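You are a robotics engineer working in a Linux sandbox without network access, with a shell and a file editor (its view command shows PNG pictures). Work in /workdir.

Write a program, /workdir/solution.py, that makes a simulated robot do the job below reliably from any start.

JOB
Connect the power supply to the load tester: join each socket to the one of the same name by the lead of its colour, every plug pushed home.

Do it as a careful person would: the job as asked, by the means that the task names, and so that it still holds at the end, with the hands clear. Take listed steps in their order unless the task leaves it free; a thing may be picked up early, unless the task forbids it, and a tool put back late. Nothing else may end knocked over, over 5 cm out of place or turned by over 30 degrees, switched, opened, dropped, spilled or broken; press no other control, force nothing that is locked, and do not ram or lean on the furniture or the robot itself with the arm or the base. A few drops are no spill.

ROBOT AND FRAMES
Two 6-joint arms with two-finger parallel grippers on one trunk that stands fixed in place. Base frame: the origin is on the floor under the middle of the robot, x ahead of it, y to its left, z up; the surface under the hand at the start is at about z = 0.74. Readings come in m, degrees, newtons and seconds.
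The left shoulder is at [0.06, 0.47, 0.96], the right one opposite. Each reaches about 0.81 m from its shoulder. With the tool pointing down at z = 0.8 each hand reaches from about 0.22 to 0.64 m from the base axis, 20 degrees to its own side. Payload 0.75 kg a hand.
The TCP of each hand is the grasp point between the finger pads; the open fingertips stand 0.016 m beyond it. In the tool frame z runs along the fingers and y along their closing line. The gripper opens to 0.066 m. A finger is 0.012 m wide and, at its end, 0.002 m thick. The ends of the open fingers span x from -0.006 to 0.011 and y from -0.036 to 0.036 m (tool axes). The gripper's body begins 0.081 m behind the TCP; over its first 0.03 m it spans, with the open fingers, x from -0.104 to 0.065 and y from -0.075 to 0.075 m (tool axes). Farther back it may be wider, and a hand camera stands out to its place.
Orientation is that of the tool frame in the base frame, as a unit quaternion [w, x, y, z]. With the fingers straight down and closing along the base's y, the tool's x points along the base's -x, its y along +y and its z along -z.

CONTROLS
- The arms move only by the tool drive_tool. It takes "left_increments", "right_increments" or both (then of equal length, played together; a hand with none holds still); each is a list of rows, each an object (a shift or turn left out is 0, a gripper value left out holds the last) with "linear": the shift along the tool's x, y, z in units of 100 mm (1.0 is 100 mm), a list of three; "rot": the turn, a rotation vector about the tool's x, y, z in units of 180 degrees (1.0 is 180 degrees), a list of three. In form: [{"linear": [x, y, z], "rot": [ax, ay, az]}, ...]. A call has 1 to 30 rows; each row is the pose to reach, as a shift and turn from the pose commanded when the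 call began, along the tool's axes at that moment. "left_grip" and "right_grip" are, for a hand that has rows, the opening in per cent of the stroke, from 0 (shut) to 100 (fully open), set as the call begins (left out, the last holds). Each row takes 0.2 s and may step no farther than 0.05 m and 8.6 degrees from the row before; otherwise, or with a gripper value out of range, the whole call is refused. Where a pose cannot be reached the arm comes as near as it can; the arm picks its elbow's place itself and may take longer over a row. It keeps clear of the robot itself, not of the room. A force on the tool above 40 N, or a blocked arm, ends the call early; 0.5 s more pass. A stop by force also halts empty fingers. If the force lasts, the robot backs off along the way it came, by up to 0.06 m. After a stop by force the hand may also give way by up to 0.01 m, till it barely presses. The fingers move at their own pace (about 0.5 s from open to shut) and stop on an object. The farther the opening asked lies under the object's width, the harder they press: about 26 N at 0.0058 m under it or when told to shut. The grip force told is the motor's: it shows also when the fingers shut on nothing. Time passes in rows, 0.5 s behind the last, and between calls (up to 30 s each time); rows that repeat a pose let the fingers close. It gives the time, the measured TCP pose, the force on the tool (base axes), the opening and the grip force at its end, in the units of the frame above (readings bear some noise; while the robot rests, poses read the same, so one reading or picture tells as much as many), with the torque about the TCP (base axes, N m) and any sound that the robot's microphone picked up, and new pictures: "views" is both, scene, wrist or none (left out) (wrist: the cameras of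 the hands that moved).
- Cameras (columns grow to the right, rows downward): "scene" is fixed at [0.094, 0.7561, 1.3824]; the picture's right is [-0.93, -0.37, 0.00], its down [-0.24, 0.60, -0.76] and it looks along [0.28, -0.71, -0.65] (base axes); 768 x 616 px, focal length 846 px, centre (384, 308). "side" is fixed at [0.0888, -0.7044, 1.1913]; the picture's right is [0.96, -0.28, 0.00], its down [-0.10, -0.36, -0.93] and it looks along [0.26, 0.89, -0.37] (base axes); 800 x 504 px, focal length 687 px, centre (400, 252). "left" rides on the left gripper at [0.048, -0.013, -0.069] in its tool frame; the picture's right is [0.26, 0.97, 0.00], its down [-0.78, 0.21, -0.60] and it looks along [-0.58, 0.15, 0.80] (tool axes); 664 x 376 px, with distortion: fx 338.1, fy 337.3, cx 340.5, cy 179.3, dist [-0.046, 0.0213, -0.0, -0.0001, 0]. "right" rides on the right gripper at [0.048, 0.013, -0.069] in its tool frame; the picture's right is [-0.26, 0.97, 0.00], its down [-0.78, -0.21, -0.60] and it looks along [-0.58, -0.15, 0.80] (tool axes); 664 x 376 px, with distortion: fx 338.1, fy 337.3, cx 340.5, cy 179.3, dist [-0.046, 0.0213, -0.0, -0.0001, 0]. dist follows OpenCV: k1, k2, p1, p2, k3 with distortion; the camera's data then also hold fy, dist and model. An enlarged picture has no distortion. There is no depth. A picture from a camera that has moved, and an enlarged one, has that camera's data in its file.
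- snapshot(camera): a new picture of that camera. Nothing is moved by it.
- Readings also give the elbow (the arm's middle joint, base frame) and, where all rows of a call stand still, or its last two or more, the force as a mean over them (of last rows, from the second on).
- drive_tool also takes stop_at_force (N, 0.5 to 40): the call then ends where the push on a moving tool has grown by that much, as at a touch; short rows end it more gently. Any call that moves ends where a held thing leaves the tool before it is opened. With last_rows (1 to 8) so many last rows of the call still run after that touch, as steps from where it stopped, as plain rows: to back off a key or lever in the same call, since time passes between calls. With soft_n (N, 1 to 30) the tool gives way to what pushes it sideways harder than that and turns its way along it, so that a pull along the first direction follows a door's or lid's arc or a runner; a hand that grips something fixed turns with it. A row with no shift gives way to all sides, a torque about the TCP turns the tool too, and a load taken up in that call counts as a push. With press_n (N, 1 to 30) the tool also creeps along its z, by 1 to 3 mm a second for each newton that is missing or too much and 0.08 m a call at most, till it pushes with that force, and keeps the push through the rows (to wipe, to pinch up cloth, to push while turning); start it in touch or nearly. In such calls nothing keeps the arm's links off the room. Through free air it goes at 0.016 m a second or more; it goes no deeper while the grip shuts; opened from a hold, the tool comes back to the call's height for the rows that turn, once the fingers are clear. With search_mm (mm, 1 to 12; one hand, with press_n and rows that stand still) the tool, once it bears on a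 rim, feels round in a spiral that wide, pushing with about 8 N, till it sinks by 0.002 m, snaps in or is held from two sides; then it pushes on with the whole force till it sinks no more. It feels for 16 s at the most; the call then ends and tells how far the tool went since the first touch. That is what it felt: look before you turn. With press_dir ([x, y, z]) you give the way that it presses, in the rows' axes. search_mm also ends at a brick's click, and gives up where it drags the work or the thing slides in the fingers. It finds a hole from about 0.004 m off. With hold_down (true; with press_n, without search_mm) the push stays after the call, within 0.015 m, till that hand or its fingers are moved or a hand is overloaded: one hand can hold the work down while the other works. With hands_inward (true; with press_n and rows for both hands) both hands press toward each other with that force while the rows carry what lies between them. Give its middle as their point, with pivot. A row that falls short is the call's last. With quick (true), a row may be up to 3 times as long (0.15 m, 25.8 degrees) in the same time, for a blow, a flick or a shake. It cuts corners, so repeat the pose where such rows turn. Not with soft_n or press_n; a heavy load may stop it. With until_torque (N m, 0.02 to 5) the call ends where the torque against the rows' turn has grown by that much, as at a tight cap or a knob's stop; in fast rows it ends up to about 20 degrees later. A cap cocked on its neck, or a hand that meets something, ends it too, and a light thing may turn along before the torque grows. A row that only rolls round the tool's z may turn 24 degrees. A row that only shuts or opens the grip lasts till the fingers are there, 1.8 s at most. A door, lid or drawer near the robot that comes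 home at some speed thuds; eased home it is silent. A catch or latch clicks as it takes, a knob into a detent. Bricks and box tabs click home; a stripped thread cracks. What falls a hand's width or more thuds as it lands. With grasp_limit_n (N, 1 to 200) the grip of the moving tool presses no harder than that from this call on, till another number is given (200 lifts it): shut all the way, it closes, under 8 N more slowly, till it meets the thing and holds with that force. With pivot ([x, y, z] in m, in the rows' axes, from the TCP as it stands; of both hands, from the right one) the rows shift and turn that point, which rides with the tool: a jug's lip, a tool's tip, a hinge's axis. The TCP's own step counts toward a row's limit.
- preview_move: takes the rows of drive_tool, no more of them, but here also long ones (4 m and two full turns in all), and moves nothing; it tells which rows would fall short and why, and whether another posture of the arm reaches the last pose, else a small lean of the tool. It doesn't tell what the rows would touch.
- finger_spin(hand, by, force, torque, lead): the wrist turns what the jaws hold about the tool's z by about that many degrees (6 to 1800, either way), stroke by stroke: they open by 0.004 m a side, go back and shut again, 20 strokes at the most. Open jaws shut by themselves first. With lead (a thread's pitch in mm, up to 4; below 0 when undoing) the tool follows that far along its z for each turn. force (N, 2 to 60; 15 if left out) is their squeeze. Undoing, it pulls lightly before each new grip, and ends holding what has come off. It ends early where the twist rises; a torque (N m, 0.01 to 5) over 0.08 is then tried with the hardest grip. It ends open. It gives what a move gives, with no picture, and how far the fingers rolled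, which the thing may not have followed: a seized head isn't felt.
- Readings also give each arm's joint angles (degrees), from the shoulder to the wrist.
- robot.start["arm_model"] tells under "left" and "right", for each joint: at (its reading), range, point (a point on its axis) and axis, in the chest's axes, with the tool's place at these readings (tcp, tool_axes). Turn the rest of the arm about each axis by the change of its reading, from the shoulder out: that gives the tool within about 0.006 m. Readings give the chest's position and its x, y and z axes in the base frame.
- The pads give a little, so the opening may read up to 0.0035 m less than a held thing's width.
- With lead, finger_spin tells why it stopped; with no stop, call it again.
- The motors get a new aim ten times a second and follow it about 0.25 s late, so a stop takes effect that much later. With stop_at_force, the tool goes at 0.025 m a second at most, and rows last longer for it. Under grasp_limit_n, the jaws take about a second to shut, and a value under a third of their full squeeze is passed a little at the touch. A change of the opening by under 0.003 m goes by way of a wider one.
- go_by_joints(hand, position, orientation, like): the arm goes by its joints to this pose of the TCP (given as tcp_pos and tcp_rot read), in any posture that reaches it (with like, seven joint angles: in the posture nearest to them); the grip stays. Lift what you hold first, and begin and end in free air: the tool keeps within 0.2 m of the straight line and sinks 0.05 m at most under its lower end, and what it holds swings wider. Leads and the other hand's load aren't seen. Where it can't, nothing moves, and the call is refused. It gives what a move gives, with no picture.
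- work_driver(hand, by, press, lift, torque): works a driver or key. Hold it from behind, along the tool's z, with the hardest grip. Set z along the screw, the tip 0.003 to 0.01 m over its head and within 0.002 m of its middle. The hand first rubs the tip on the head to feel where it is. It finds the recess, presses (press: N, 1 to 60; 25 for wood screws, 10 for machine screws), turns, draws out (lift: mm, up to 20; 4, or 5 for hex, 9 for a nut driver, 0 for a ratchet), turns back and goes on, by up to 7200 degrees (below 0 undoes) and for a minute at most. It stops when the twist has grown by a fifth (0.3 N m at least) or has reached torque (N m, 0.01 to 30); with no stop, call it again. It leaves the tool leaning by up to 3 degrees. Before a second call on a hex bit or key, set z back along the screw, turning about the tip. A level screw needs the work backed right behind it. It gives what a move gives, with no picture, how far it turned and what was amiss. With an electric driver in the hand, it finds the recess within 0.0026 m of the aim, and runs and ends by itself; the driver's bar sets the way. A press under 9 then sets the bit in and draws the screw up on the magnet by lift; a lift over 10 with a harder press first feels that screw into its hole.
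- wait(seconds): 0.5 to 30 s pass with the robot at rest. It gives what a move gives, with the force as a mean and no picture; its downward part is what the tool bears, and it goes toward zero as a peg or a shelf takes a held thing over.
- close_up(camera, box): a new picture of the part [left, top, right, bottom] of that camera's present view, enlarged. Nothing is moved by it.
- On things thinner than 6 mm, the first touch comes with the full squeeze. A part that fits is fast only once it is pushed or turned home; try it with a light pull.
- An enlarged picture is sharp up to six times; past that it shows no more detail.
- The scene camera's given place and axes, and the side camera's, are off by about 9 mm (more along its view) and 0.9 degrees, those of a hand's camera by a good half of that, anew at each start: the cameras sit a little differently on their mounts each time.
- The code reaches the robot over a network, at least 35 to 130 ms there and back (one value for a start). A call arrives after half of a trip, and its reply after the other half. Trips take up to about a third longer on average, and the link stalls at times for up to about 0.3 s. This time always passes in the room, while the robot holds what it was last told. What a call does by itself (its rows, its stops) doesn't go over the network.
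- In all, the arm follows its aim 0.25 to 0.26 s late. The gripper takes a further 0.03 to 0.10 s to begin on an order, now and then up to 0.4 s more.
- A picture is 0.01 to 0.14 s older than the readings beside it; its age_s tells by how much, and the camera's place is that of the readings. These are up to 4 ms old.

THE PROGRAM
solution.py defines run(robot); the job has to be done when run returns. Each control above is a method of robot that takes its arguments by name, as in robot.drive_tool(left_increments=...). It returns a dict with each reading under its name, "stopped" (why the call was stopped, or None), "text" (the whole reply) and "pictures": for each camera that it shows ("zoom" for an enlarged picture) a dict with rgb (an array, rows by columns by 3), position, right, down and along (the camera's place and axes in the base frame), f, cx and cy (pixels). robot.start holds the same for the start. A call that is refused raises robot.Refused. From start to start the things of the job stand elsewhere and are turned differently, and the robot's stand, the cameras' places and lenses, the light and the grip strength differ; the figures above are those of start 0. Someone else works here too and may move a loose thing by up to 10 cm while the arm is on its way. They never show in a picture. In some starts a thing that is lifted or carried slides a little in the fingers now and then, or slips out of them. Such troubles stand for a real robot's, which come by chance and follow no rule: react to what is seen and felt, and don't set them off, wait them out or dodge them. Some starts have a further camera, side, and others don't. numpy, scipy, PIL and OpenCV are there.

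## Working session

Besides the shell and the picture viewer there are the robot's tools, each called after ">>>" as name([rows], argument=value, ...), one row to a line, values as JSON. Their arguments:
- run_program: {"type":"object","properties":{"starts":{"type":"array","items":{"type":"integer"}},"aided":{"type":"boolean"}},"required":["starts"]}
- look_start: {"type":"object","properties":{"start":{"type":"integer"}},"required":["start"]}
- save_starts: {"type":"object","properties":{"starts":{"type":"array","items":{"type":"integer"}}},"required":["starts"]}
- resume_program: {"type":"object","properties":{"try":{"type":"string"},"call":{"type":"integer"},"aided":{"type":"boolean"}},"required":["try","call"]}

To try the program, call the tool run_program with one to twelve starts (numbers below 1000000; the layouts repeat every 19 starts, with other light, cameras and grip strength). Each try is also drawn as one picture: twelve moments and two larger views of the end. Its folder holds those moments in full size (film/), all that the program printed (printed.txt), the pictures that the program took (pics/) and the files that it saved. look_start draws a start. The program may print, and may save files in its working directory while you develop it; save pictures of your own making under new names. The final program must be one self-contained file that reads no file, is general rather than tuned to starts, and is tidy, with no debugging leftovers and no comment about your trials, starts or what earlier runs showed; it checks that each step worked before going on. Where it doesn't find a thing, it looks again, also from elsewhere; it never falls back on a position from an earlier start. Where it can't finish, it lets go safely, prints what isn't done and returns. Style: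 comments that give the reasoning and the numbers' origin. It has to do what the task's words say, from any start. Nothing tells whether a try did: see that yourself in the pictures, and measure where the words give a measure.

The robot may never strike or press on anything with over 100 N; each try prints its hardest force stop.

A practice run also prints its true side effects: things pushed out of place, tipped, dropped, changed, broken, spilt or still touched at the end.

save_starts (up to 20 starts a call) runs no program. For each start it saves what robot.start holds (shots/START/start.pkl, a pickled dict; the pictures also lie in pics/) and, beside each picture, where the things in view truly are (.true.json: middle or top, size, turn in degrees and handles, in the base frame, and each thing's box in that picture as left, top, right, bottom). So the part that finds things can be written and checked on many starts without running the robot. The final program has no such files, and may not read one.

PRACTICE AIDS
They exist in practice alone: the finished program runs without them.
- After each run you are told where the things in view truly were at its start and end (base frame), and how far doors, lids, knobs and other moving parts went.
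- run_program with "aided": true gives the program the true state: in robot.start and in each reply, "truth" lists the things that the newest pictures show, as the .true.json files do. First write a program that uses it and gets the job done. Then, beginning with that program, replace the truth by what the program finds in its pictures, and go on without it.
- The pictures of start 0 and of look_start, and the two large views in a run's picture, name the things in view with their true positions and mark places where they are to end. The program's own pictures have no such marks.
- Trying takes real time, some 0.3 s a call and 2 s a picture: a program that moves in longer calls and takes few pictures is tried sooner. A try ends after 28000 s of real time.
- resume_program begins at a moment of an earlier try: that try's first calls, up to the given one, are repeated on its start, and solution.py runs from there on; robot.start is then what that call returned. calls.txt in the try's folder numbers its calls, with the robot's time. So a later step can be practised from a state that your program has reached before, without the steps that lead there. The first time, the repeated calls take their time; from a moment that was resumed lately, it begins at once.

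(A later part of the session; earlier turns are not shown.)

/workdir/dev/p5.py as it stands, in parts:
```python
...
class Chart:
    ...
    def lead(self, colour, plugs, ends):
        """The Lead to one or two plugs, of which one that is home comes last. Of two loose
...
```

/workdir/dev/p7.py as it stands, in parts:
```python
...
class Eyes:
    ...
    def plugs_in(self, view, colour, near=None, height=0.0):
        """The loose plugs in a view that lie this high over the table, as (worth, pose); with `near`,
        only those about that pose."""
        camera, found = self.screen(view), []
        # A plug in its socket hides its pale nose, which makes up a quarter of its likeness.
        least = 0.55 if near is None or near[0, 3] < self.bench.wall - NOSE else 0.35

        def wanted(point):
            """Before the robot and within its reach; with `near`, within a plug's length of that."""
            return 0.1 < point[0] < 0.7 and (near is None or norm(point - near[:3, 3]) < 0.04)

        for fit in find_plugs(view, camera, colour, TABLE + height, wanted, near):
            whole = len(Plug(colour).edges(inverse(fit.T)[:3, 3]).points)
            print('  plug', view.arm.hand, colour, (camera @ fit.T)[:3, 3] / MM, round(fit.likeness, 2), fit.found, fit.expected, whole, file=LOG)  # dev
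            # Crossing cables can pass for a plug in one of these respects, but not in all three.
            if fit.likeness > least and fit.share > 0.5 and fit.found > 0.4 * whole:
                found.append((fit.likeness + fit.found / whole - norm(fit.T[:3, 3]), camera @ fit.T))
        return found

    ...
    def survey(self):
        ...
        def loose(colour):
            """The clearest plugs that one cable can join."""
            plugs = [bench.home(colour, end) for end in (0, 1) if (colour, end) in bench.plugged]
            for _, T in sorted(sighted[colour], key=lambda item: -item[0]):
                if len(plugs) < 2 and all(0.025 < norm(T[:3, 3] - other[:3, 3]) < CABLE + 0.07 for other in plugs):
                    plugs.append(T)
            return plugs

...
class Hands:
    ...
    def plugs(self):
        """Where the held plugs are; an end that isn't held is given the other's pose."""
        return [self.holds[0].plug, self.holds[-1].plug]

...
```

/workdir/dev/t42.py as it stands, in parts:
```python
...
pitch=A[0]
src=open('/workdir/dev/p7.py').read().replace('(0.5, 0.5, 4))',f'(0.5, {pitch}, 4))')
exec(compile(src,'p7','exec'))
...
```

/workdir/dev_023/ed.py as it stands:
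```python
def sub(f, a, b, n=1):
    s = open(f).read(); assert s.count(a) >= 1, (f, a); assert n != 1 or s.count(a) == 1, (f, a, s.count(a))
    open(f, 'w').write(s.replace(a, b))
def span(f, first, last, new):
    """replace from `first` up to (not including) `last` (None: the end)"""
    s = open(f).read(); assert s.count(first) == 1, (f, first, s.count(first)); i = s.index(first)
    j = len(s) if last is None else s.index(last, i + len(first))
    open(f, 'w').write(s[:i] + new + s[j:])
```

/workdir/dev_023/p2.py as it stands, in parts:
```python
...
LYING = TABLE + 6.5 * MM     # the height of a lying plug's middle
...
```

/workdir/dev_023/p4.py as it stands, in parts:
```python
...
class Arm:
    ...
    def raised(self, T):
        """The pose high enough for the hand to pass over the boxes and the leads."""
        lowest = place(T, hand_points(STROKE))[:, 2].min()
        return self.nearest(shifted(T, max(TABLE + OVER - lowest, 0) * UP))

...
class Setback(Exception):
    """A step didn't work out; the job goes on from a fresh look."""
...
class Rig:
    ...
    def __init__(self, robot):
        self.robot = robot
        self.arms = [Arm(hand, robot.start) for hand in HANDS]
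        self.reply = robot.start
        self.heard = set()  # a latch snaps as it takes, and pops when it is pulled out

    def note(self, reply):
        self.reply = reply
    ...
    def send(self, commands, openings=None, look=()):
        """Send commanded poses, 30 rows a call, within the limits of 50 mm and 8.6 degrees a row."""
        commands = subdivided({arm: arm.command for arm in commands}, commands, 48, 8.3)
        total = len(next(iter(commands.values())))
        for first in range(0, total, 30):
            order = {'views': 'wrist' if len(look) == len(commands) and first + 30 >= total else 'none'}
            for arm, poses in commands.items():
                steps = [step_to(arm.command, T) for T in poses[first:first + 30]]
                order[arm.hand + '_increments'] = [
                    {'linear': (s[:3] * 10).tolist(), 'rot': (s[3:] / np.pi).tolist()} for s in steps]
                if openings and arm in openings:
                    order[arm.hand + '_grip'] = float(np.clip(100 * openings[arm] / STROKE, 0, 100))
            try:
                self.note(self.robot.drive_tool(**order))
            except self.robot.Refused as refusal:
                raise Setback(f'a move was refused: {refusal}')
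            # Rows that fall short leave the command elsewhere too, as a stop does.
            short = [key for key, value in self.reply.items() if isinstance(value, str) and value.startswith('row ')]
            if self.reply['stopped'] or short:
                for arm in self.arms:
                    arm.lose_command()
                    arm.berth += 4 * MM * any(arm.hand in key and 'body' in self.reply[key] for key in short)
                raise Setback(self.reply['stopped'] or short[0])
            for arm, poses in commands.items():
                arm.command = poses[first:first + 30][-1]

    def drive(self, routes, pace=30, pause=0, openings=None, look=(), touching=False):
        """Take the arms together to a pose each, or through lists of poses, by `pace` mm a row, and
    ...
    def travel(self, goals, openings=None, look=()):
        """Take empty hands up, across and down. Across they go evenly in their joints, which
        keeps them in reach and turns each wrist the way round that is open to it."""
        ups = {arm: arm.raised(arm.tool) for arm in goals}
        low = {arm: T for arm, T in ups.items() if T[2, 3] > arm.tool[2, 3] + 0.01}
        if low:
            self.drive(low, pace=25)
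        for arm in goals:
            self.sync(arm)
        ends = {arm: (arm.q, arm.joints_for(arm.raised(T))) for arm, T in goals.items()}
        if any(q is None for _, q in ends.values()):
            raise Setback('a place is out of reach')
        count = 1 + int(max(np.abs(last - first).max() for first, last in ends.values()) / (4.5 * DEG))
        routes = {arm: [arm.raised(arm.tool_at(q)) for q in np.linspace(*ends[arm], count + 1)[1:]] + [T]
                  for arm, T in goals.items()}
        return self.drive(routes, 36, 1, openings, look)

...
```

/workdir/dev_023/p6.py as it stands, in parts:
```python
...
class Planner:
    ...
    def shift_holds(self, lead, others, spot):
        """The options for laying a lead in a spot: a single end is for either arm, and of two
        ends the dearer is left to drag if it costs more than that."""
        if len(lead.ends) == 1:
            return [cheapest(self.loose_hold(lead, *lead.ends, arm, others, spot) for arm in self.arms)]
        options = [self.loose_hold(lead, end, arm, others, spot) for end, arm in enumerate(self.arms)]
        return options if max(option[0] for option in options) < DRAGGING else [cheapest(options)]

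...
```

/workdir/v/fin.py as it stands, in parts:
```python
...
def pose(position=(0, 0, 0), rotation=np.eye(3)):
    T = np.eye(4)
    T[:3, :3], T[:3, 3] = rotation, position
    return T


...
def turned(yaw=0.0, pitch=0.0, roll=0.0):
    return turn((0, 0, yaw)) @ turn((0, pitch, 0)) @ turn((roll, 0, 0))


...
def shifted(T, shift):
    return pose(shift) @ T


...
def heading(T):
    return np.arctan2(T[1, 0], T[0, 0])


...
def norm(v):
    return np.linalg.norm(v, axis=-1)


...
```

```bash
cd /workdir; cat dev/p6.py
```

```text
# ---------------------------------------------------------------- taking hold
# Costs count in units of the bother of moving one lead aside.

HOPELESS = 10.0  # the cost of what can't be done
RIDING = 4.0     # the cost of lifting a lead while another lies on it
DRAGGING = 3.0   # the cost of moving a lead by only one of its loose ends
PLAY_ROOM = 9 * MM  # by which the fingers open wider than what they close on


def stances(best, leans, rolls, reversals=(0,)):
    """Ways to set the hand on a lead as (cost, stance), the most natural first. A stance is the
    lean along the lead, the roll about it and the half turn that faces the hand the other way."""
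    return sorted((0.08 * ((lean - best) / 14) ** 2 + 0.012 * abs(roll) + 0.15 * reverse / 180, (lean, roll, reverse))
                  for lean, roll, reverse in itertools.product(leans, rolls, reversals))


# To plug in, the fingers' front must clear the panel and the rear camera the table.
# On a cable they had better not lean: only one corner would reach down past its middle.
TO_PLUG = stances(22, (12, 18, 24, 30, 35), (0, -6, 6))
TO_SHIFT = stances(22, (-12, 0, 12, 24, 35), (0, -6, 6), (0, 180))
ON_CABLE = stances(4, (-12, 6, 20), (0, -12, 12, -18, 18, -24, 24, -35, 35), (0, 180))


class Station:
    """A place to hold a lead. T is where the fingertips go, with x towards the nearer plug's
    nose; `plug` is that plug's pose from there, with the cable between them straight."""

    def __init__(self, lead, end, T, plug, width, cost):
        self.colour, self.end, self.T, self.plug = lead.colour, end, T, pose(np.array(plug) * MM)
        self.width, self.on_plug, self.cost = width, width > 2 * RADIUS, cost

    def settled(self, stance):
        """Closing on a plug takes the roll out: it lies flat against the fingers."""
        return (stance[0], 0, stance[2]) if self.on_plug else stance

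    @functools.lru_cache(None)
    def ringed(self, loop):
        return loop.inside(self.T[:3, 3]) > 0

    @functools.lru_cache(None)
    def crowding(self, other):
        """The cost of another lead's nearness. The fingers thicken upwards by 0.42 mm a mm,
        and lean back over the cable by about as much again."""
        beads = place(inverse(self.T), other.beads)
        over = beads[:, 2] + RADIUS
        beads[:, 0] += np.clip(-beads[:, 0], 0, 0.45 * np.maximum(over, 0))
        out = np.abs(beads[:, :2]) - (6 * MM, (self.width + PLAY_ROOM) / 2 + 2.6 * MM)
        beside = norm(np.maximum(out, 0)) + np.minimum(out.max(1), 0) - RADIUS - 0.42 * np.maximum(over, 0)
        room = np.where(over > -1.5 * MM, beside, 1.0).min() - other.blur
        return 2.5 * np.clip((2 * MM - room) / (7 * MM), 0, 1) ** 2


@functools.lru_cache(None)
def stations(lead, end):
    """Low on the plug's rear half, which alone is firm enough to plug in; high on it, above
    any cable alongside; and on the cable, with the tips right down at the table."""
    found = [Station(lead, end, lead.plugs[end] @ pose((-2 * MM, 0, up * MM)), (2, 0, -up), WIDTH[lead.colour] * MM,
                     cost if lead.found[end] else HOPELESS) for up, cost in ((-2, 0.0), (1.6, 0.4))]
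    cable = lead.cable[::1 - 2 * end]
    for k in range(3, 16, 4):
        way = cable[k - 2] - cable[k + 2]
        T = pose((*cable[k, :2], TABLE), turned(np.arctan2(way[1], way[0])))
        found.append(Station(lead, end, T, ((TAIL + ARC[k]) / MM, 0, 6.5), 2 * RADIUS, 0.1 + 3 * ARC[k]))
    return found


def hand_in(stance):
    """The tool's pose in a Station's frame."""
    lean, roll, reverse = np.array(stance) * DEG
    R = turned(reverse, 0, roll) @ tool_axes(lean)
    return pose(-R @ TIP, R)


class Hold:
    """One arm's way of holding one end of a lead."""

    def __init__(self, arm, station, stance):
        self.arm, self.station, self.colour, self.end = arm, station, station.colour, station.end
        self.T, self.hand = station.T, hand_in(stance)
        self.grip = inverse(hand_in(station.settled(stance))) @ station.plug  # the plug's pose in the tool frame
        self.opening = station.width + PLAY_ROOM
        self.stance = stance  # dev

    def backed(self, distance):
        """The tool's pose, drawn back along the fingers from the grasp."""
        return self.T @ self.hand @ pose((0, 0, -distance))

    def carrying(self, plug):
        """The tool's pose that has the plug at this pose."""
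        return plug @ inverse(self.grip)

    @property
    def plug(self):
        return self.arm.tool @ self.grip


def cramp(arm, bench, T, opening):
    """The cost of a tool pose for being near a joint's end, a box, the table or the robot's deck.
    It sets in at 9 degrees and 8 mm, about twice what an arm strays on the move."""
    q = arm.joints_for(T)
    margin = -1 if q is None else arm.chain.margin(q)
    if margin < 1 * DEG:
        return HOPELESS
    points = hand_points(round(opening, 3))
    room = min(bench.room(place(T, points)), (place(T, points)[:, 2] - TABLE).min() + 14 * MM)
    for tool in (T, arm.chain.forward(q)):
        X = place(tool, points)
        room = min(room, np.maximum(X[:, 0] - DECK_X, X[:, 2] - DECK_Z).min() + 1 * MM)
    if room < 1 * MM:
        return HOPELESS
    return 0.4 * max(1 - margin / (9 * DEG), 0) + max(1 - room / (8 * MM), 0) ** 2


@functools.lru_cache(None)
def bump(spot, other):
    """The cost of another lead where one is laid down. It should lie flat, off the plugs and
    the loops, with room for the fingers to let go. On a landing a plug may stray by a centimetre."""
    cost = sum(0.5 * stations(spot, end)[0].crowding(other) for end in spot.ends)
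    if len(spot.ends) == 1:
        axis = place(spot.plugs[spot.ends[0]], [(x, 0, 0) for x in (-TAIL, 0, NOSE)])
        gap = other.tree.query(axis[:, :2])[0].min() - WIDTH[spot.colour] / 2 * MM
        return cost + 0.8 * np.clip((22 * MM - gap) / (15 * MM), 0, 1)
    crossings = other.crossings(spot)
    return cost + (0.2 if other.ends else 0.6) * (len(crossings) > 0) + 0.8 * (crossings >= len(ARC)).any()


def cheapest(options):
    return min(options, key=lambda option: option[0])


# ---------------------------------------------------------------- the plan

# A plug in the supply's upper row bars the fingers from the two sockets below it.
AFTER = {'orange': (), 'blue': (), 'red': (), 'yellow': ('orange', 'blue'), 'green': ('blue', 'red')}


class Planner:
    """Chooses the next lead to plug in, or to lay aside so that the others can be. A pile is a
    tuple of loose Leads from the bottom up; loops are the Leads that are plugged in. A plan is a
    list of steps, each a colour and the spot to lay that lead in, or None to plug it in.
    An option is a cost with the arm, the Station and the stance for a Hold."""

    def __init__(self, arms, bench):
        self.arms, self.bench = arms, bench
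        self.loops = {colour: Lead(colour, [bench.home(colour, end) for end in (0, 1)], ends=(), blur=4 * MM)
                      for colour in COLOURS}
        self.misses = []                     # (colour, place) of each hold that has failed
        self.shifts = collections.Counter()  # how often each lead has been laid aside
        self.plan, self.dice = [], random.Random(0)

    @functools.lru_cache(None)
    def tightness(self, arm, station, stance):
        """The cost of the hand's pose at a station, and on the way to it and back."""
        T, opening = station.T @ hand_in(stance), station.width + PLAY_ROOM
        cost = cramp(arm, self.bench, T, opening)
        return cost if cost >= HOPELESS else cost + cramp(arm, self.bench, T @ pose((0, 0, -0.04)), opening)

    @functools.lru_cache(None)
    def twists(self, arm, station, stance):
        """The last joint's angles at a station and high above it."""
        T = station.T @ hand_in(stance)
        return [q[5] for q in map(arm.joints_for, (T, arm.raised(T))) if q is not None]

    @functools.lru_cache(None)
    def option(self, arm, station, goal, firm=False):
        """The cheapest option at a station that also lets the arm bring that to the station `goal`,
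        without its last joint having to go round past its end. A firm one will do for plugging in."""
        best = np.inf, None
        for cost, stance in TO_PLUG if firm else TO_SHIFT if station.on_plug else ON_CABLE:
            if cost >= best[0]:
                break
            first, last = (arm, station, stance), (arm, goal, station.settled(stance))
            cost += self.tightness(*first)
            if cost < min(best[0], HOPELESS):
                cost += self.tightness(*last)
            if cost < min(best[0], HOPELESS):
                cost += HOPELESS * (np.ptp(self.twists(*first) + self.twists(*last)) > np.pi)
            best = cheapest([best, (cost, stance)])
        return best[0], arm, station, best[1]

    def snag(self, station, others):
        """A station's own cost, and what other leads and failed holds add to it. One miss
        may be chance; several at one place are not."""
        misses = sum(colour == station.colour and math.dist(point, station.T[:3, 3]) < 15 * MM
                     for colour, point in self.misses)
        return station.cost + 0.25 * misses ** 2 + sum(map(station.crowding, others))

    @functools.lru_cache(None)
    def plugger(self, colour, end):
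        """The arm that plugs this end in: its own side's, unless the socket is too far for it."""
        home = stations(self.loops[colour], end)[0]
        own = self.arms[end]
        return min(self.arms, key=lambda arm: 0.7 * (arm is not own) + self.option(arm, home, home, True)[0])

    def handed_over(self, lead, end):
        """Whether an end is first laid down for the other arm, while that one plugs its own in."""
        return len(lead.ends) == 2 and self.plugger(lead.colour, end) is not self.arms[end]

    def firm_hold(self, lead, end, others=()):
        """The option for plugging an end in, by the arm that has to do so."""
        station, home = stations(lead, end)[0], stations(self.loops[lead.colour], end)[0]
        cost, *way = self.option(self.plugger(lead.colour, end), station, home, True)
        return cost + self.snag(station, others), *way

    def loose_hold(self, lead, end, arm, others, spot):
        """The cheapest option that will do to move an end to a spot. A hand that comes down
        inside a loop can't take the lead out from under it."""
        best, loops = (np.inf,), [other for other in others if not other.ends]
        for station, goal in zip(stations(lead, end), stations(spot, end)):
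            if station.cost < best[0]:
                snag = self.snag(station, others) + DRAGGING * any(map(station.ringed, loops))
                if snag < best[0]:
                    cost, *way = self.option(arm, station, goal)
                    best = cheapest([best, (snag + cost, *way)])
        return best

    def shift_holds(self, lead, others, spot):
        """The options for laying a lead in a spot: a single end is for either arm, and of two
        ends the dearer is left to drag if it costs more than that."""
        if len(lead.ends) == 1:
            return [cheapest(self.loose_hold(lead, *lead.ends, arm, others, spot) for arm in self.arms)]
        options = [self.loose_hold(lead, end, arm, others, spot) for end, arm in enumerate(self.arms)]
        return options if max(option[0] for option in options) < DRAGGING else [cheapest(options)]

    def plug_holds(self, lead, others):
        """The options for plugging a lead in, and the (cost, Lead) of the landing if it needs one."""
        options, landing = [], (0.0, None)
        for end in lead.ends:
            if self.handed_over(lead, end):
                landing = cheapest((cost + self.snag(stations(spot, end)[0], ()) + self.uneven(spot, others), spot)
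                                   for spot, cost in self.landings(lead.colour, end).items())
                options.append(self.loose_hold(lead, end, self.arms[end], others, landing[1]))
            else:
                options.append(self.firm_hold(lead, end, others))
        return options, landing

    @functools.lru_cache(None)
    def landings(self, colour, end):
        """Where a loose end can be laid while the other is plugged in, as Leads with their costs.
        The springy cable stays put only in the shape that a push on its tip alone would give it,
        Euler's elastica, and only if that bends by about a right angle."""
        root, side, length, found = self.bench.home(colour, 1 - end), 1 - 2 * end, CABLE + TAIL, {}
        for bend in np.arange(85, 116, 5) * DEG:
            m = np.sin(bend / 2) ** 2
            out, across = 2 * ellipe(m) / ellipk(m) - 1, 2 * np.sqrt(m) / ellipk(m)
            tip = place(root, (-TAIL - length * out, side * length * across, 0))
            plug = pose((*tip[:2], LYING), turned(side * (np.pi - bend)))
            spot = Lead(colour, [plug, root][::side], ends=(end,), blur=6 * MM)
            station, home = stations(spot, end)[0], stations(self.loops[colour], end)[0]
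            cost = self.option(self.plugger(colour, end), station, home, True)[0]
            found[spot] = cost + 0.2 * ((bend / DEG - 100) / 15) ** 2
        return found

    @functools.lru_cache(None)
    def spots(self, colour, ends):
        """Where a lead may be laid: on a landing, if one end is in, else in a straight lane. The
        gripper's rail, 75 mm to either side, has to clear the deck. The table ends about 5 cm
        beyond the tester, so no plug is laid farther than 3 cm beyond that."""
        if len(ends) == 1:
            return list(self.landings(colour, *ends))
        corner = self.bench.boxes['tester'][1, 3] - BOXES['tester'][1] / 2 * MM
        return [Lead(colour, straight(x, corner + within + CABLE / 2 + TAIL), blur=3 * MM)
                for x in np.arange(DECK_X + 0.082, self.bench.wall - 0.06, 0.012)
                for within in (-0.025, 0.005, 0.035, 0.07)]

    def uneven(self, spot, others):
        return sum(bump(spot, other) for other in others)

    @functools.lru_cache(None)
    def trapped(self, lead, loop):
        """The cost of getting a lead out from under a loop: more where that passes low over it,
        near the panels, and most where it rings a plug in."""
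        crossings = lead.beads[lead.crossings(loop)]
        ringed = sum(np.clip(loop.inside(T[:3, 3]) / 0.015 + 1, 0, 1) for T in lead.plugs)
        return 3.0 * ringed + 0.25 * (len(crossings) > 0) + 0.7 * (crossings[:, 0] > self.bench.wall - 0.06).any()

    def outcome(self, pile, loops, colour, spot):
        """A step's cost, and the pile and the loops after it. A lead that has been begun is
        finished before the next is laid over it, and one that lies on a lifted lead rides along."""
        k = next((k for k, lead in enumerate(pile) if lead.colour == colour), None)
        if k is None or spot and spot.ends != pile[k].ends:
            return np.inf, pile, loops
        lead, rest = pile[k], pile[:k] + pile[k + 1:]
        cost = sum(RIDING for other in pile[k + 1:] if len(lead.crossings(other)))
        cost += sum(self.trapped(lead, loop) for loop in loops if len(lead.ends) == 2)
        if spot:
            options = self.shift_holds(lead, rest + loops, spot)
            # A lead gets dearer each time it is moved, so that none goes to and fro for ever.
            cost += (1 + 0.5 * self.shifts[colour] + DRAGGING * (len(lead.ends) - len(options))
                     + self.uneven(spot, rest + loops))
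            return cost + sum(option[0] for option in options), rest + (spot,), loops
        plugged = {loop.colour for loop in loops}
        begun = any(len(other.ends) == 1 for other in rest)
        if len(lead.ends) == 2 and (begun or not plugged.issuperset(AFTER[colour])):
            return np.inf, pile, loops
        options, landing = self.plug_holds(lead, rest + loops)
        more = tuple(self.loops[c] for c in COLOURS if c in plugged or c == colour)
        return cost + landing[0] + sum(option[0] for option in options), rest, more

    def untwisting(self, lead, twists, leads):
        """Neither of two twisted leads can be lifted off the other, till one's upper end has been laid
        across it. Gives the cheapest (cost, Lead, spot, option) for that, if this lead is in a twist."""
        ways = [(np.inf,)]
        for (mover, end, other, dives), gap in itertools.product(twists, (0.025, 0.04, 0.055)):
            spot = mover.swung(end, other, dives, gap) if lead in (mover, other) else None
            # The plug has to land clear of the boxes, and where the deck lets a hand take it again.
            if spot and self.bench.room(spot.tops[end]) > 0.015 and spot.plugs[end][0, 3] > DECK_X + 0.06:
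                others = [item for item in leads if item is not mover]
                option = cheapest(self.loose_hold(mover, end, arm, others, spot) for arm in self.arms)
                cost = option[0] + self.uneven(spot, others) + 0.5 * self.shifts[mover.colour] + 0.02 / gap
                ways.append((cost, mover, spot, option))
        return cheapest(ways) if cheapest(ways)[0] < HOPELESS else None

    def varied(self, plan, pile):
        """A plan with a random change or a few: a step moved, or a shift added, dropped or sent elsewhere."""
        plan, dice = list(plan), self.dice
        k, lead, luck = dice.randrange(len(plan)), dice.choice(pile), dice.random()
        colour, spot = plan[k]
        if luck < 0.25 or not spot and luck < 0.6:
            plan.insert(dice.randrange(len(plan)), plan.pop(k))
        elif not spot:
            plan.insert(dice.randint(0, k), (lead.colour, dice.choice(self.spots(lead.colour, lead.ends))))
        elif luck < 0.4:
            del plan[k]
        else:
            plan[k] = colour, dice.choice(self.spots(colour, spot.ends))
        return self.varied(plan, pile) if dice.random() < 0.3 else plan

    def next_step(self, pile, loops):
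        """The first step of the cheapest plan that simulated annealing finds, or None. It sets
        out from the last plan, so that the steps don't go round in circles."""
        outcome = functools.lru_cache(None)(self.outcome)

        def price(plan, limit=np.inf):
            total, state = 0.0, (pile, loops)
            for step in plan:
                cost, *state = outcome(*state, *step)
                total += cost
                if total >= limit:
                    return np.inf
            return total

        there = {lead.colour for lead in pile + loops}
        in_turn = sorted(pile, key=lambda lead: (len(lead.ends), COLOURS.index(lead.colour)))
        plain = [(lead.colour, None) for lead in in_turn if there.issuperset(AFTER[lead.colour])]
        if not plain:
            return None
        best = cheapest((price(plan), plan) for plan in (plain, self.plan, self.plan[1:]) if set(plain) <= set(plan))
        # Rounds set out from the best plan and afresh by turns. The dearer it is, the more may be fruitless.
        fruitless = 0
        while fruitless < min(1.5 * best[0], 12):
            before = best
            cost, plan = (price(plain), plain) if fruitless % 3 else best
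            for heat in np.geomspace(1.5, 0.08, 4000):  # from more than a shift's cost to next to nothing
                other = self.varied(plan, pile)
                new = price(other, cost + heat * self.dice.expovariate(1))
                if new < np.inf:
                    cost, plan = new, other
                    best = cheapest([best, (cost, plan)])
            fruitless = fruitless + 1 if best[0] > before[0] - 0.1 else 0
        self.plan = best[1]
        self.last = best  # dev
        return self.plan[0]
```

```bash
cd /workdir; cat dev/p5.py; cat dev/p1.py
```

```text
# ---------------------------------------------------------------- the leads

ARC = np.linspace(0, CABLE, 81)  # a cable is kept as points 5 mm apart


def spaced(line):
    """A line's points, spread evenly, as many as a cable has."""
    arc = np.r_[0, np.cumsum(norm(np.diff(line, axis=0)))]
    return np.stack([np.interp(ARC / CABLE * arc[-1], arc, values) for values in line.T], 1)


def bent(plugs):
    """The springy cable between two plugs, as the cubic curve that has its length. From a
    socket it stands out into the air and droops by about 12 mm."""
    t = np.linspace(0, 1, 41)[:, None]
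    blend = np.hstack([(1 - t) ** 3, 3 * t * (1 - t) ** 2, 3 * t ** 2 * (1 - t), t ** 3])
    roots = np.repeat(plugs, 2, 0)
    curves = [blend @ [place(T, (-TAIL - far, 0, 0)) for T, far in zip(roots, (0, handle, handle, 0))]
              for handle in np.arange(0.1, 0.3, 0.01)]
    cable = spaced(min(curves, key=lambda curve: abs(norm(np.diff(curve, axis=0)).sum() - CABLE)))
    cable[:, 2] = np.maximum(cable[:, 2] - 12 * MM * np.sin(np.pi * ARC / CABLE), TABLE + RADIUS)
    return cable


def straight(x, y, z=LYING, slack=0.0):
    """The plugs' poses of a lead that lies along the bench with its middle at this place."""
    half = (CABLE - slack) / 2 + TAIL
    return [pose((x, y + side * half, z), turned(side * np.pi / 2)) for side in (1, -1)]


def lifted(plugs, height, slack):
    """The plugs raised, and drawn back towards each other so that the cable doesn't pull."""
    return [shifted(T, height * UP) @ pose((-slack / 2, 0, 0)) for T in plugs]


class Lead:
    """A lead as it lies or would lie. End 0 goes to the supply and end 1 to the tester; `ends`
    are those still to be plugged in. `found` tells which plugs were seen, rather than guessed
    from the cable, and `blur` how far off a shape may be that was only foreseen."""

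    def __init__(self, colour, plugs, cable=None, ends=(0, 1), found=(True, True), blur=0.0):
        self.colour, self.plugs, self.ends, self.found, self.blur = colour, plugs, ends, found, blur
        self.cable = bent(plugs) if cable is None else cable
        half = WIDTH[colour] / 2 - 3
        top = np.array([(x, y, 3.5) for x in np.linspace(-15, 19.5, 7)
                        for y in np.linspace(-half, half, 2 + int(half / 3))]) * MM
        # Balls as thick as the cable, which together make up the lead's upper side.
        self.tops = [place(T, top) for T in plugs]
        self.beads = np.concatenate([self.cable] + self.tops)
        self.tree = cKDTree(self.beads[:, :2])

    @functools.lru_cache(None)
    def crossings(self, other):
        """The numbers of the beads that lie over or under another lead; the cable's come first.
        Side by side they are 6 mm apart, but what seems to touch a plug may as well hide its edge."""
        far, theirs = other.tree.query(self.beads[:, :2], distance_upper_bound=0.03)
        on_plug = np.maximum(np.arange(len(far)), theirs) >= len(ARC)
        return np.flatnonzero(far < 4 * MM + np.maximum(self.blur + other.blur, 4 * MM * on_plug))

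    def strayed(self, other):
        """Whether this lead lay elsewhere, by two cable widths, than another sight of it shows."""
        return other.tree.query(self.cable[:, :2])[0].max() > 0.012

    def swung(self, end, other, dives, gap):
        """This lead with one end swung across another lead, to lie `gap` beyond it. It turns
        about the point `dives` from that end, and lies straight from there on."""
        cable, length = self.cable[::1 - 2 * end], ARC[dives] + TAIL
        pivot = pose(cable[dives] * (1, 1, 0), turned(np.arctan2(*(self.plugs[end][:3, 3] - cable[dives])[1::-1])))
        # What counts of the other lead lies between their crossing and the end of this one's nose.
        x, y, _ = place(inverse(pivot), other.beads).T
        beside = (x > 0.04) & (x < length + NOSE)
        if not beside.any():
            return None
        bearings = np.arctan2(y, x)[beside]
        side = np.sign(bearings[x[beside].argmax()])
        ray = pivot @ pose(rotation=turned(side * ((side * bearings).max() + gap / length)))
        plugs = [ray @ pose((length, 0, LYING)) if k == end else self.plugs[k] for k in (0, 1)]
        line = np.r_[[place(ray, (ARC[dives], 0, TABLE + RADIUS))], cable[dives:]]
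        return Lead(self.colour, plugs, spaced(line)[::1 - 2 * end], blur=3 * MM)

    def inside(self, point):
        """How deep a point lies in this lead's loop, once plugged in; below 0 outside."""
        loop = np.r_[[place(self.plugs[0], (NOSE, 0, 0))], self.cable[::4], [place(self.plugs[1], (NOSE, 0, 0))]]
        return cv2.pointPolygonTest(np.float32(loop[:, :2] / MM), tuple(point[:2] / MM), True) * MM


class Chart:
    """The table from above, each cell taken from the view that shows it largest."""
    CELL = 2 * MM

    def __init__(self, views, corner, size):
        self.corner = np.array(corner)
        cells = self.corner + np.moveaxis(np.indices(np.int32(np.array(size) / self.CELL)), 0, -1) * self.CELL
        points = np.insert(cells, 2, TABLE + 1.5 * RADIUS, -1)
        best, self.rgb = np.zeros(cells.shape[:2]), np.zeros(points.shape, np.float32)
        for view in views:
            X = place(inverse(view.arm.camera(view)), points)
            worth = view.shows(X) / norm(X) ** 2
            self.rgb[worth > best] = sample(view.rgb, view.project(X))[worth > best]
            best = np.maximum(best, worth)
        self.scores = colour_scores(self.rgb)
        # A cell that no view shows speaks a little for any cable.
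        self.scores[best == 0] = 0.3

    def at(self, layer, points):
        return ndimage.map_coordinates(layer, np.moveaxis((points - self.corner) / self.CELL, -1, 0), order=1)

    def follow(self, colour, plug, other=None):
        """Trace the cable from a plug, keeping the 200 best tracks at each centimetre. Its
        stiffness bridges what is hidden. `other` is the plug where it has to end, if known."""
        layer = cv2.GaussianBlur(self.scores[..., COLOURS.index(colour)], (0, 0), 1.0)
        turns = np.array([0, 2, -2, 5, -5, 9, -9, 15, -15]) * DEG  # the cable bends no tighter than a 4 cm radius
        # What stands above the table shows aside on the chart, by up to a third of its height.
        aside = 2 * MM + max(plug[2, 3] - LYING, 0) / 3
        tracks = place(plug, [(-TAIL, y, 0) for y in np.linspace(-aside, aside, 9)])[:, None, :2]
        ways, worth = np.full(len(tracks), heading(plug) + np.pi), np.zeros(len(tracks))
        for left in np.arange(CABLE - 0.01, -1e-6, -0.01):
            ways = (ways[:, None] + turns).ravel()
            tracks = np.repeat(tracks, len(turns), 0)
            ahead = tracks[:, -1] + 0.01 * np.c_[np.cos(ways), np.sin(ways)]
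            worth = (worth[:, None] - (turns / (15 * DEG)) ** 2).ravel() + self.at(layer, ahead)
            rank = worth.copy()
            if other is not None:
                # A track from which the other plug can't be reached any more drops out.
                rank -= np.maximum(norm(ahead - place(other, (-TAIL, 0, 0))[:2]) - left - 0.008, 0) / 0.005
            order = np.argsort(-rank)
            states = np.c_[ahead / (1.5 * MM), ways / (2 * DEG)].round()[order]
            keep = order[np.sort(np.unique(states, axis=0, return_index=True)[1])[:200]]
            tracks, ways, worth = np.concatenate([tracks, ahead[:, None]], 1)[keep], ways[keep], worth[keep]
        track = tracks[0]
        if other is not None:
            short = place(other, (-TAIL, 0, 0))[:2] - track[-1]
            track = track + np.linspace(0, 1, len(track))[:, None] ** 4 * short
        return np.insert(spaced(track), 2, TABLE + RADIUS, 1)

    def lead(self, colour, plugs, ends):
        """The Lead to one or two plugs, of which one that is home comes last. Of two loose
        ends the left one is for the supply, which stands on the left."""
        cable = self.follow(colour, *plugs)
        found = [True, len(plugs) == 2]
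        if not found[1]:
            way = unit(cable[-1] - cable[-5])
            plugs = [*plugs, pose((*(cable[-1] + TAIL * way)[:2], LYING), turned(np.arctan2(way[1], way[0])))]
        loose = 0 if found[1] else 1
        swapped = plugs[0][1, 3] < plugs[1][1, 3] if len(ends) == 2 else ends[0] != loose
        way = -1 if swapped else 1
        return Lead(colour, plugs[::way], cable[::way], ends, found[::way])

    def showing(self, lead):
        """For each point of a cable, the share of its width that shows."""
        across = np.cross(unit(np.gradient(lead.cable, axis=0)), UP)[:, None, :2] * np.arange(-8, 9)[:, None] * MM
        width = self.at(self.scores[..., COLOURS.index(lead.colour)], lead.cable[:, None, :2] + across).sum(1)
        return width / max(np.median(width), 1)

    def hidden(self, lead, other):
        """How much of a cable's width is missing where it crosses another lead, 0 to 1.
        The other's colour on one of its plugs counts for more than that."""
        theirs = self.scores[..., COLOURS.index(other.colour)]
        if any((self.at(theirs, lead.tops[end][:, :2]) > 0.6).sum() >= 3 for end in lead.ends if lead.found[end]):
            return 2.0
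        near = other.tree.query(lead.cable[:, :2])[0] < 9 * MM
        return 1 - self.showing(lead)[near].min() if near.any() else 0.3

    def covered(self, lead, other):
        """The points of a cable where the other lead's colour shows in place of its own."""
        theirs = self.at(self.scores[..., COLOURS.index(other.colour)], lead.cable[:, :2])
        near = other.tree.query(lead.cable[:, :2])[0] < 2 * RADIUS
        return lead.cable[near & (theirs > 0.6) & (self.showing(lead) < 0.35)]

    def twists(self, leads):
        """Two leads that each pass under the other are twisted together. Gives each end that lies on
        top as (lead, end, other lead, the number of cable points from that end to where it goes under)."""
        found = []
        for lead, other in itertools.permutations([lead for lead in leads if len(lead.ends) == 2], 2):
            under, over = self.covered(lead, other), self.covered(other, lead)
            for end in (0, 1) if len(under) and len(over) else ():
                dives, tops = (cKDTree(lead.cable[::1 - 2 * end]).query(points)[1].min() for points in (under, over))
                # Cables this stiff need 3 cm or more to change places.
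                if tops + 6 <= dives:
                    found.append((lead, end, other, dives))
        return found

    def piled(self, leads, order):
        """The leads, from the bottom up, as they agree best with their crossings. Where those
        tell little, it goes by the `order` of the colours that was known before."""
        def known(a, b):
            both = {a.colour, b.colour} <= set(order)
            return np.sign(order.index(b.colour) - order.index(a.colour)) if both else 0

        under = {(a, b): self.hidden(a, b) - self.hidden(b, a) + 0.4 * known(a, b)
                 for a, b in itertools.permutations(leads, 2) if len(a.crossings(b))}
        return max(itertools.permutations(leads),
                   key=lambda pile: sum(under.get(pair, 0) for pair in itertools.combinations(pile, 2)))
"""Connect the power supply to the load tester by five leads with latching plugs.

The sockets leave about 1.5 mm of play and the arms' readings are off by far more, so all is
done by the hands' cameras:

1. Both panels are found by their coloured frames and seen from several sides. That gives
   the boxes' poses and the errors of the arms.
2. The table is looked over for the plugs, the run of each cable and which lies on which.
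3. A planner picks the next lead to plug in, or to lay aside if it is in the way.
4. Each hand takes one plug, steers it to its socket with both in one picture, and pushes
   till the latch snaps. Then it goes on from 2, as it does after any slip or miss.
5. Every plug is inspected in its socket, and pushed again if it stands out.

Lengths are in metres and angles in radians, unless a comment or a factor MM or DEG says otherwise.
"""
import collections
import contextlib
import copy
import functools
import itertools
import math
import random

import cv2
import numpy as np
from scipy import ndimage
from scipy.optimize import least_squares
from scipy.spatial import cKDTree
from scipy.spatial.transform import Rotation
from scipy.special import ellipe, ellipk

MM = 0.001
DEG = np.pi / 180
HANDS = ('left', 'right')
UP = np.array([0.0, 0.0, 1.0])


# ---------------------------------------------------------------- poses
# A pose is a 4 x 4 matrix. A step is six numbers, a shift and a rotation
# vector, in the pose's own axes.

def pose(position=(0, 0, 0), rotation=np.eye(3)):
    T = np.eye(4)
    T[:3, :3], T[:3, 3] = rotation, position
    return T


def turn(vector):
    return cv2.Rodrigues(np.asarray(vector, float))[0]


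def turned(yaw=0.0, pitch=0.0, roll=0.0):
    return turn((0, 0, yaw)) @ turn((0, pitch, 0)) @ turn((roll, 0, 0))


def inverse(T):
    return pose(-T[:3, :3].T @ T[:3, 3], T[:3, :3].T)


def stepped(T, step):
    return T @ pose(step[:3], turn(step[3:]))


def step_to(A, B):
    D = inverse(A) @ B
    return np.r_[D[:3, 3], Rotation.from_matrix(D[:3, :3]).as_rotvec()]


def between(A, B, share):
    return stepped(A, share * step_to(A, B))


def shifted(T, shift):
    return pose(shift) @ T


def place(T, points):
    return np.asarray(points) @ T[:3, :3].T + T[:3, 3]


def heading(T):
    return np.arctan2(T[1, 0], T[0, 0])


def wrap(angle):
    return (angle + np.pi) % (2 * np.pi) - np.pi


def norm(v):
    return np.linalg.norm(v, axis=-1)


def unit(v):
    return v / np.maximum(norm(v), 1e-12)[..., None]


def carried(T):
    """The matrix that turns a step of T's parent frame into the same step in T's axes."""
    R = T[:3, :3].T
    return np.block([[R, -R @ np.cross(np.eye(3), T[:3, 3])], [np.zeros((3, 3)), R]])


def tool_axes(lean):
    """Fingers closing along y and pointing down, leaning their tips towards +x."""
    return turned(pitch=-lean) @ np.diag([-1.0, 1.0, -1.0])


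class Chain:
    """One arm's kinematics, from the model that the robot gives at the start."""

    def __init__(self, model, chest):
        # The model lists seven joints; the one that this arm lacks has no axis.
        self.real = real = [k for k, axis in enumerate(model['axis']) if np.any(axis)]
        self.limits = np.array(model['range'])[real] * DEG
        self.axes = unit(np.array(model['axis'], float)[real])
        self.points = np.array(model['point'])[real] + chest
        axes = Rotation.from_matrix(np.array(model['tool_axes']).T).as_matrix()
        self.tool = pose(np.array(model['tcp']) + chest, axes)
        # Turn every joint back to its zero, where the arm stands upright.
        back = -np.array(model['at'])[real] * DEG
        self.tool, (self.axes, self.points) = self.forward(back), self.hinges(back)
        self.shoulder, elbow, wrist = self.points[[1, 2, 4]]
        self.upper, self.fore = norm(elbow - self.shoulder), norm(wrist - elbow)
        self.crank = np.arctan2(*(elbow - self.shoulder)[[0, 2]])
        self.wrist = place(inverse(self.tool), wrist)

    def links(self, q):
        frames, T = [], np.eye(4)
        for axis, point, angle in zip(self.axes, self.points, q):
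            R = turn(axis * angle)
            T = T @ pose(point - R @ point, R)
            frames.append(T)
        return np.array(frames)

    def hinges(self, q):
        """Each joint's axis and a point on it."""
        frames = self.links(q)
        axes, points = (np.einsum('kij,kj->ki', frames[:, :3, :3], v) for v in (self.axes, self.points))
        return axes, points + frames[:, :3, 3]

    def forward(self, q):
        return self.links(q)[-1] @ self.tool

    def margin(self, q):
        """How far these angles keep every joint from its end and the wrist from going straight.
        The robot itself stays about 4 degrees short of a joint's end."""
        low, high = self.limits.T
        return min(min((q - low).min(), (high - q).min()) - 4 * DEG, q[4] - 6 * DEG)

    def joints(self, T):
        """The elbow-up joint angles for a tool pose, or None if it is too far."""
        w = place(T, self.wrist) - self.shoulder
        out, far = np.hypot(w[0], w[1]), norm(w)
        cosine = (self.upper ** 2 + far ** 2 - self.fore ** 2) / (2 * self.upper * far)
        if abs(cosine) > 1:
            return None
        upper = np.arctan2(out, w[2]) - np.arccos(cosine)
        fore = np.arctan2(out - self.upper * np.sin(upper), w[2] - self.upper * np.cos(upper))
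        swing = np.arctan2(w[1], w[0])
        M = turned(swing, fore).T @ T[:3, :3] @ self.tool[:3, :3].T
        spin = np.sign(self.axes[:, 2])
        return np.array([swing * spin[0], upper - self.crank, fore - upper + self.crank,
                         np.arctan2(M[1, 2], M[0, 2]) * spin[3], np.arccos(np.clip(M[2, 2], -1, 1)),
                         np.arctan2(M[2, 1], -M[2, 0]) * spin[5]])
```

```bash
cd /workdir; cat dev/t45.py; cat dev/t29.py; cat dev/f.sh; ls; grep -rn "other arm" --include=printed.txt --include=*.txt -l . 2>/dev/null | head; grep -rhn "other arm" --include=printed.txt . | sort | uniq -c | sort -rn | head
```

```text
import sys; sys.argv=['x']; exec(open('/workdir/dev/rp.py').read())
run='029_start1005'; R=Replay('/workdir/runs/'+run); k=65
R.k=k; rec=Recorder(R); rec.calls=[None]*(k+1); job=restore(f'/workdir/runs/{run}/cp_{k:03d}.pkl',rec)
look=job.eyes.look_at; n=[0]
def fake(*a,**k):
    n[0]+=1
    return look(*a,**k) if n[0]<=3 else print('closer look at',a[0]) or []
job.eyes.look_at=fake
def stop(holds): raise Over
job.hands.take=stop
try: job.step()
except Over: pass
print(LOG.getvalue()[-900:])
"""t29.py run:cp ... : survey and plan from a checkpoint"""
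import sys; A=sys.argv[1:]; sys.argv=['x']; exec(open('/workdir/dev/rp.py').read())
for a in A:
    run,k=a.split(':'); job,R=load(run,int(k)); LOG.truncate(0); LOG.seek(0)
    def stop(holds): raise Over
    job.hands.take=stop; t=time.time()
    try: job.step()
    except Over: pass
    print(a,round(time.time()-t),'pluggers',''.join(job.planner.plugger(c,1).hand[0] for c in COLOURS),'pile',''.join(l.colour[0] for l in job.pile))
    print(*[l.replace('array','') for l in LOG.getvalue().split('\n') if l[:4] in('PLAN','TAKE')],sep='\n')
f () 
{ 
    awk -v a=$2 -v b=$3 '/^#/{k=substr($1,2)+0} k>=a&&k<=b' runs/$1/log.txt | grep -vE "^(  plug|LEAD|#[0-9]+ t=[0-9.None]+ (drive|snaps|go_by)( \[[^]]*\])?( taken: )?$)" | sed 's/array//g; s/  */ /g' | cut -c1-200
}
__pycache__
cache
dev
dev_015
dev_016
dev_021
dev_022
dev_023
pics
runs
shots
solution.py
start0
v
./runs/030_start1005/log.txt
./runs/016_start0/log.txt
./runs/016_start0/printed.txt
      1 4:Setback: stopped in row 5 (left hand): the arm was blocked (hand on the other arm); the commanded pose is now the measured one.
```

```bash
cd /workdir; grep -n "other arm" runs/030_start1005/log.txt | cut -c1-420 | head -8; grep -n "other arm" runs/016_start0/log.txt | cut -c1-420 | head; source dev/f.sh; grep -n "SETBACK\|^TAKE\|^PLAN" runs/030_start1005/log.txt | cut -c1-220 | head -70
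```

```text
1040:#349 t=984.2 drive ['right', 'left'] right hand out of reach, approached as far as the arm can: row 19 (row 19: the arm would meet the other arm; short by 0.004 m and 1.0 degrees)
1042:#350 t=985.1 drive right hand out of reach, approached as far as the arm can: row 1 (row 1: the arm would meet the other arm; short by 0.024 m and 1.0 degrees)
1044:#351 t=985.9 drive right hand out of reach, approached as far as the arm can: row 1 (row 1: the arm would meet the other arm; short by 0.024 m and 1.0 degrees)
1046:#352 t=986.7 drive right hand out of reach, approached as far as the arm can: row 1 (row 1: the arm would meet the other arm; short by 0.023 m and 1.0 degrees)
1048:#353 t=987.5 drive right hand out of reach, approached as far as the arm can: row 1 (row 1: the arm would meet the other arm; short by 0.022 m and 1.0 degrees)
1050:#354 t=988.3 drive right hand out of reach, approached as far as the arm can: row 1 (row 1: the arm would meet the other arm; short by 0.025 m and 1.0 degrees)
1052:#355 t=989.0 drive right hand out of reach, approached as far as the arm can: row 1 (row 1: the arm would meet the other arm; short by 0.023 m and 1.0 degrees)
1054:#356 t=989.9 drive right hand out of reach, approached as far as the arm can: row 1 (row 1: the arm would meet the other arm; short by 0.023 m and 1.0 degrees)
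458:#147 t=405.8 drive stopped: stopped in row 5 (left hand): the arm was blocked (hand on the other arm); the commanded pose is now the measured one
459:SETBACK stopped in row 5 (left hand): the arm was blocked (hand on the other arm); the commanded pose is now the measured one
59:PLAN r> 7.71 r> b> g> b y> r g o> o y [343.  141.8]
60:TAKE left 0.04 plug [2. 0. 2.] (12, 0, 0) right 0.00 plug [2. 0. 2.] (24, 0, 0)
126:PLAN b> 6.32 b> y> g> r b g o> o y [319.  206.8]
127:TAKE left 0.00 plug [2. 0. 2.] (24, 0, 0) right 0.36 cable [36.   0.   6.5] (6, -18, 0)
187:PLAN y> 4.89 y> g> r b g o> o y [271.  206.8]
188:TAKE left 0.00 plug [2. 0. 2.] (24, 0, 0) right 0.00 plug [2. 0. 2.] (24, 0, 0)
254:PLAN g> 3.83 g> r b g o> o y [295.  141.8]
255:TAKE left 0.11 plug [2. 0. 2.] (12, -6, 0) right 0.93 cable [96.   0.   6.5] (-12, -18, 180)
315:PLAN g> 3.61 g> r b g o> o y [295.  111.8]
316:TAKE left 0.00 plug [2. 0. 2.] (24, 0, 0) right 0.33 cable [96.   0.   6.5] (6, 0, 0)
378:PLAN r 1.79 r b g o> o y None
379:TAKE left 0.00 plug [2. 0. 2.] (24, 0, 0) right 0.00 plug [2. 0. 2.] (24, 0, 0)
487:PLAN b 1.75 b g o> o y None
488:TAKE left 0.00 plug [2. 0. 2.] (24, 0, 0) right 0.00 plug [2. 0. 2.] (24, 0, 0)
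588:PLAN g 1.8 g o> o y None
596:TAKE left 0.00 plug [2. 0. 2.] (24, 0, 0) right 0.00 plug [2. 0. 2.] (24, 0, 0)
692:PLAN o> 1.77 o> o y [307.  141.8]
693:TAKE left 0.43 cable [36.   0.   6.5] (6, 24, 0) right 0.33 cable [36.   0.   6.5] (6, -12, 0)
730:PLAN o 0.01 o y None
731:TAKE left 0.00 plug [2. 0. 2.] (24, 0, 0) right 0.00 plug [2. 0. 2.] (24, 0, 0)
763:SETBACK the right hand has no proper hold on the orange lead
788:PLAN o> 12.86 o> o y [307.  141.8]
789:TAKE left 0.15 cable [36.   0.   6.5] (6, 0, 0)
829:PLAN o> 13.31 o> o y [307.  141.8]
830:TAKE left 0.15 cable [36.   0.   6.5] (6, 0, 0)
869:PLAN o 13.19 o y None
870:TAKE left 0.01 plug [2. 0. 2.] (24, 0, 0) right 5.03 plug [2. 0. 2.] (30, 0, 0)
891:SETBACK something holds the right hand back
950:PLAN y> 3.17 y> o y [271.  111.8]
951:TAKE left 0.33 cable [96.   0.   6.5] (6, 0, 0) right 0.00 plug [2. 0. 2.] (24, 0, 0)
1038:PLAN o 0.84 o y None
1039:TAKE left 0.25 plug [2. 0. 2.] (24, 0, 0) right 0.33 plug [2. 0. 2.] (35, 0, 0)
1041:SETBACK right hand out of reach, approached as far as the arm can
1043:SETBACK right hand out of reach, approached as far as the arm can
1045:SETBACK right hand out of reach, approached as far as the arm can
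1047:SETBACK right hand out of reach, approached as far as the arm can
1049:SETBACK right hand out of reach, approached as far as the arm can
1051:SETBACK right hand out of reach, approached as far as the arm can
1053:SETBACK right hand out of reach, approached as far as the arm can
1055:SETBACK right hand out of reach, approached as far as the arm can
1057:SETBACK right hand out of reach, approached as far as the arm can
1059:SETBACK right hand out of reach, approached as far as the arm can
1061:SETBACK right hand out of reach, approached as far as the arm can
1063:SETBACK right hand out of reach, approached as far as the arm can
1065:SETBACK right hand out of reach, approached as far as the arm can
1067:SETBACK right hand out of reach, approached as far as the arm can
1069:SETBACK right hand out of reach, approached as far as the arm can
1071:SETBACK right hand out of reach, approached as far as the arm can
1073:SETBACK right hand out of reach, approached as far as the arm can
1075:SETBACK right hand out of reach, approached as far as the arm can
1077:SETBACK right hand out of reach, approached as far as the arm can
1079:SETBACK right hand out of reach, approached as far as the arm can
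1081:SETBACK right hand out of reach, approached as far as the arm can
1083:SETBACK right hand out of reach, approached as far as the arm can
1085:SETBACK right hand out of reach, approached as far as the arm can
1087:SETBACK right hand out of reach, approached as far as the arm can
1089:SETBACK right hand out of reach, approached as far as the arm can
1091:SETBACK right hand out of reach, approached as far as the arm can
```

```bash
cd /workdir; mkdir -p dev_024; cp dev/p[0-9].py dev_024/; python3 - <<'E'
import sys; sys.path.insert(0,'dev')
from ed import *
f='dev/p7.py'
sub(f,'''            """The clearest plugs that one cable can join."""
''','''            """The clearest plugs that one cable can join. Bent to its tightest, it holds them 8 cm apart."""
''')
sub(f,"all(0.025 < norm(T[:3, 3] - other[:3, 3])","all(0.08 < norm(T[:3, 3] - other[:3, 3])")
sub(f,'''            """Before the robot and within its reach; with `near`, within a plug's length of that."""
            return 0.1 < point[0] < 0.7 and (near is None or norm(point - near[:3, 3]) < 0.04)
''','''            """Before the robot and within its reach; with `near`, within a plug's length of that.
            Only the loops, which stand 15 cm out from the panels, can keep a plug off the table."""
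            first = self.bench.wall - 0.17 if height else 0.1
            return first < point[0] < 0.7 and (near is None or norm(point - near[:3, 3]) < 0.04)
''')
sub(f,'''                found.append((fit.likeness + fit.found / whole - norm(fit.T[:3, 3]), camera @ fit.T))
''','''                T = camera @ fit.T
                if near is None and not height:
                    # From afar a tilt is mostly a shadow's doing. The looks before a grasp will tell.
                    T = pose((*T[:2, 3], LYING), turned(heading(T)))
                found.append((fit.likeness + fit.found / whole - norm(fit.T[:3, 3]), T))
''')
f='dev/p4.py'
sub(f,'''        self.heard = set()  # a latch snaps as it takes, and pops when it is pulled out
''','''        self.heard = set()  # a latch snaps as it takes, and pops when it is pulled out
        self.met = False    # whether a move was cut short because the arms came too near each other
''')
sub(f,'''                raise Setback(self.reply['stopped'] or short[0])
''','''                self.met = 'other arm' in self.reply['text']
                raise Setback(self.reply['stopped'] or short[0])
''')
sub(f,'''        ups = {arm: arm.raised(arm.tool) for arm in goals}
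''','''        if self.met:
            apart = {arm: shifted(arm.tool, (0, side * 0.06, 0.04)) for arm, side in zip(self.arms, (1, -1))}
            self.met = False
            self.drive(apart, pace=15, touching=True)
        ups = {arm: arm.raised(arm.tool) for arm in goals}
''')
f='dev/p6.py'
sub(f,'''            options = self.shift_holds(lead, rest + loops, spot)
            # A lead gets''','''            options = self.shift_holds(lead, rest + loops, spot)
            # The end that drags only follows if the one in hand goes some way.
            held = options[0][2].end
            if len(options) < len(lead.ends) and math.dist(lead.plugs[held][:3, 3], spot.plugs[held][:3, 3]) < 0.04:
                return np.inf, pile, loops
            # A lead gets''')
E
grep -n "def find_plugs" -A60 dev/p2.py; grep -n "text" dev/rec.py dev/rp.py dev/replay.py | head
```

```text
dev/rec.py:35:            extra = [f'{k}: {v}'[:200] for k, v in reply.items() if isinstance(v, str) and k != 'text' and not k.startswith('stopped in')]
```

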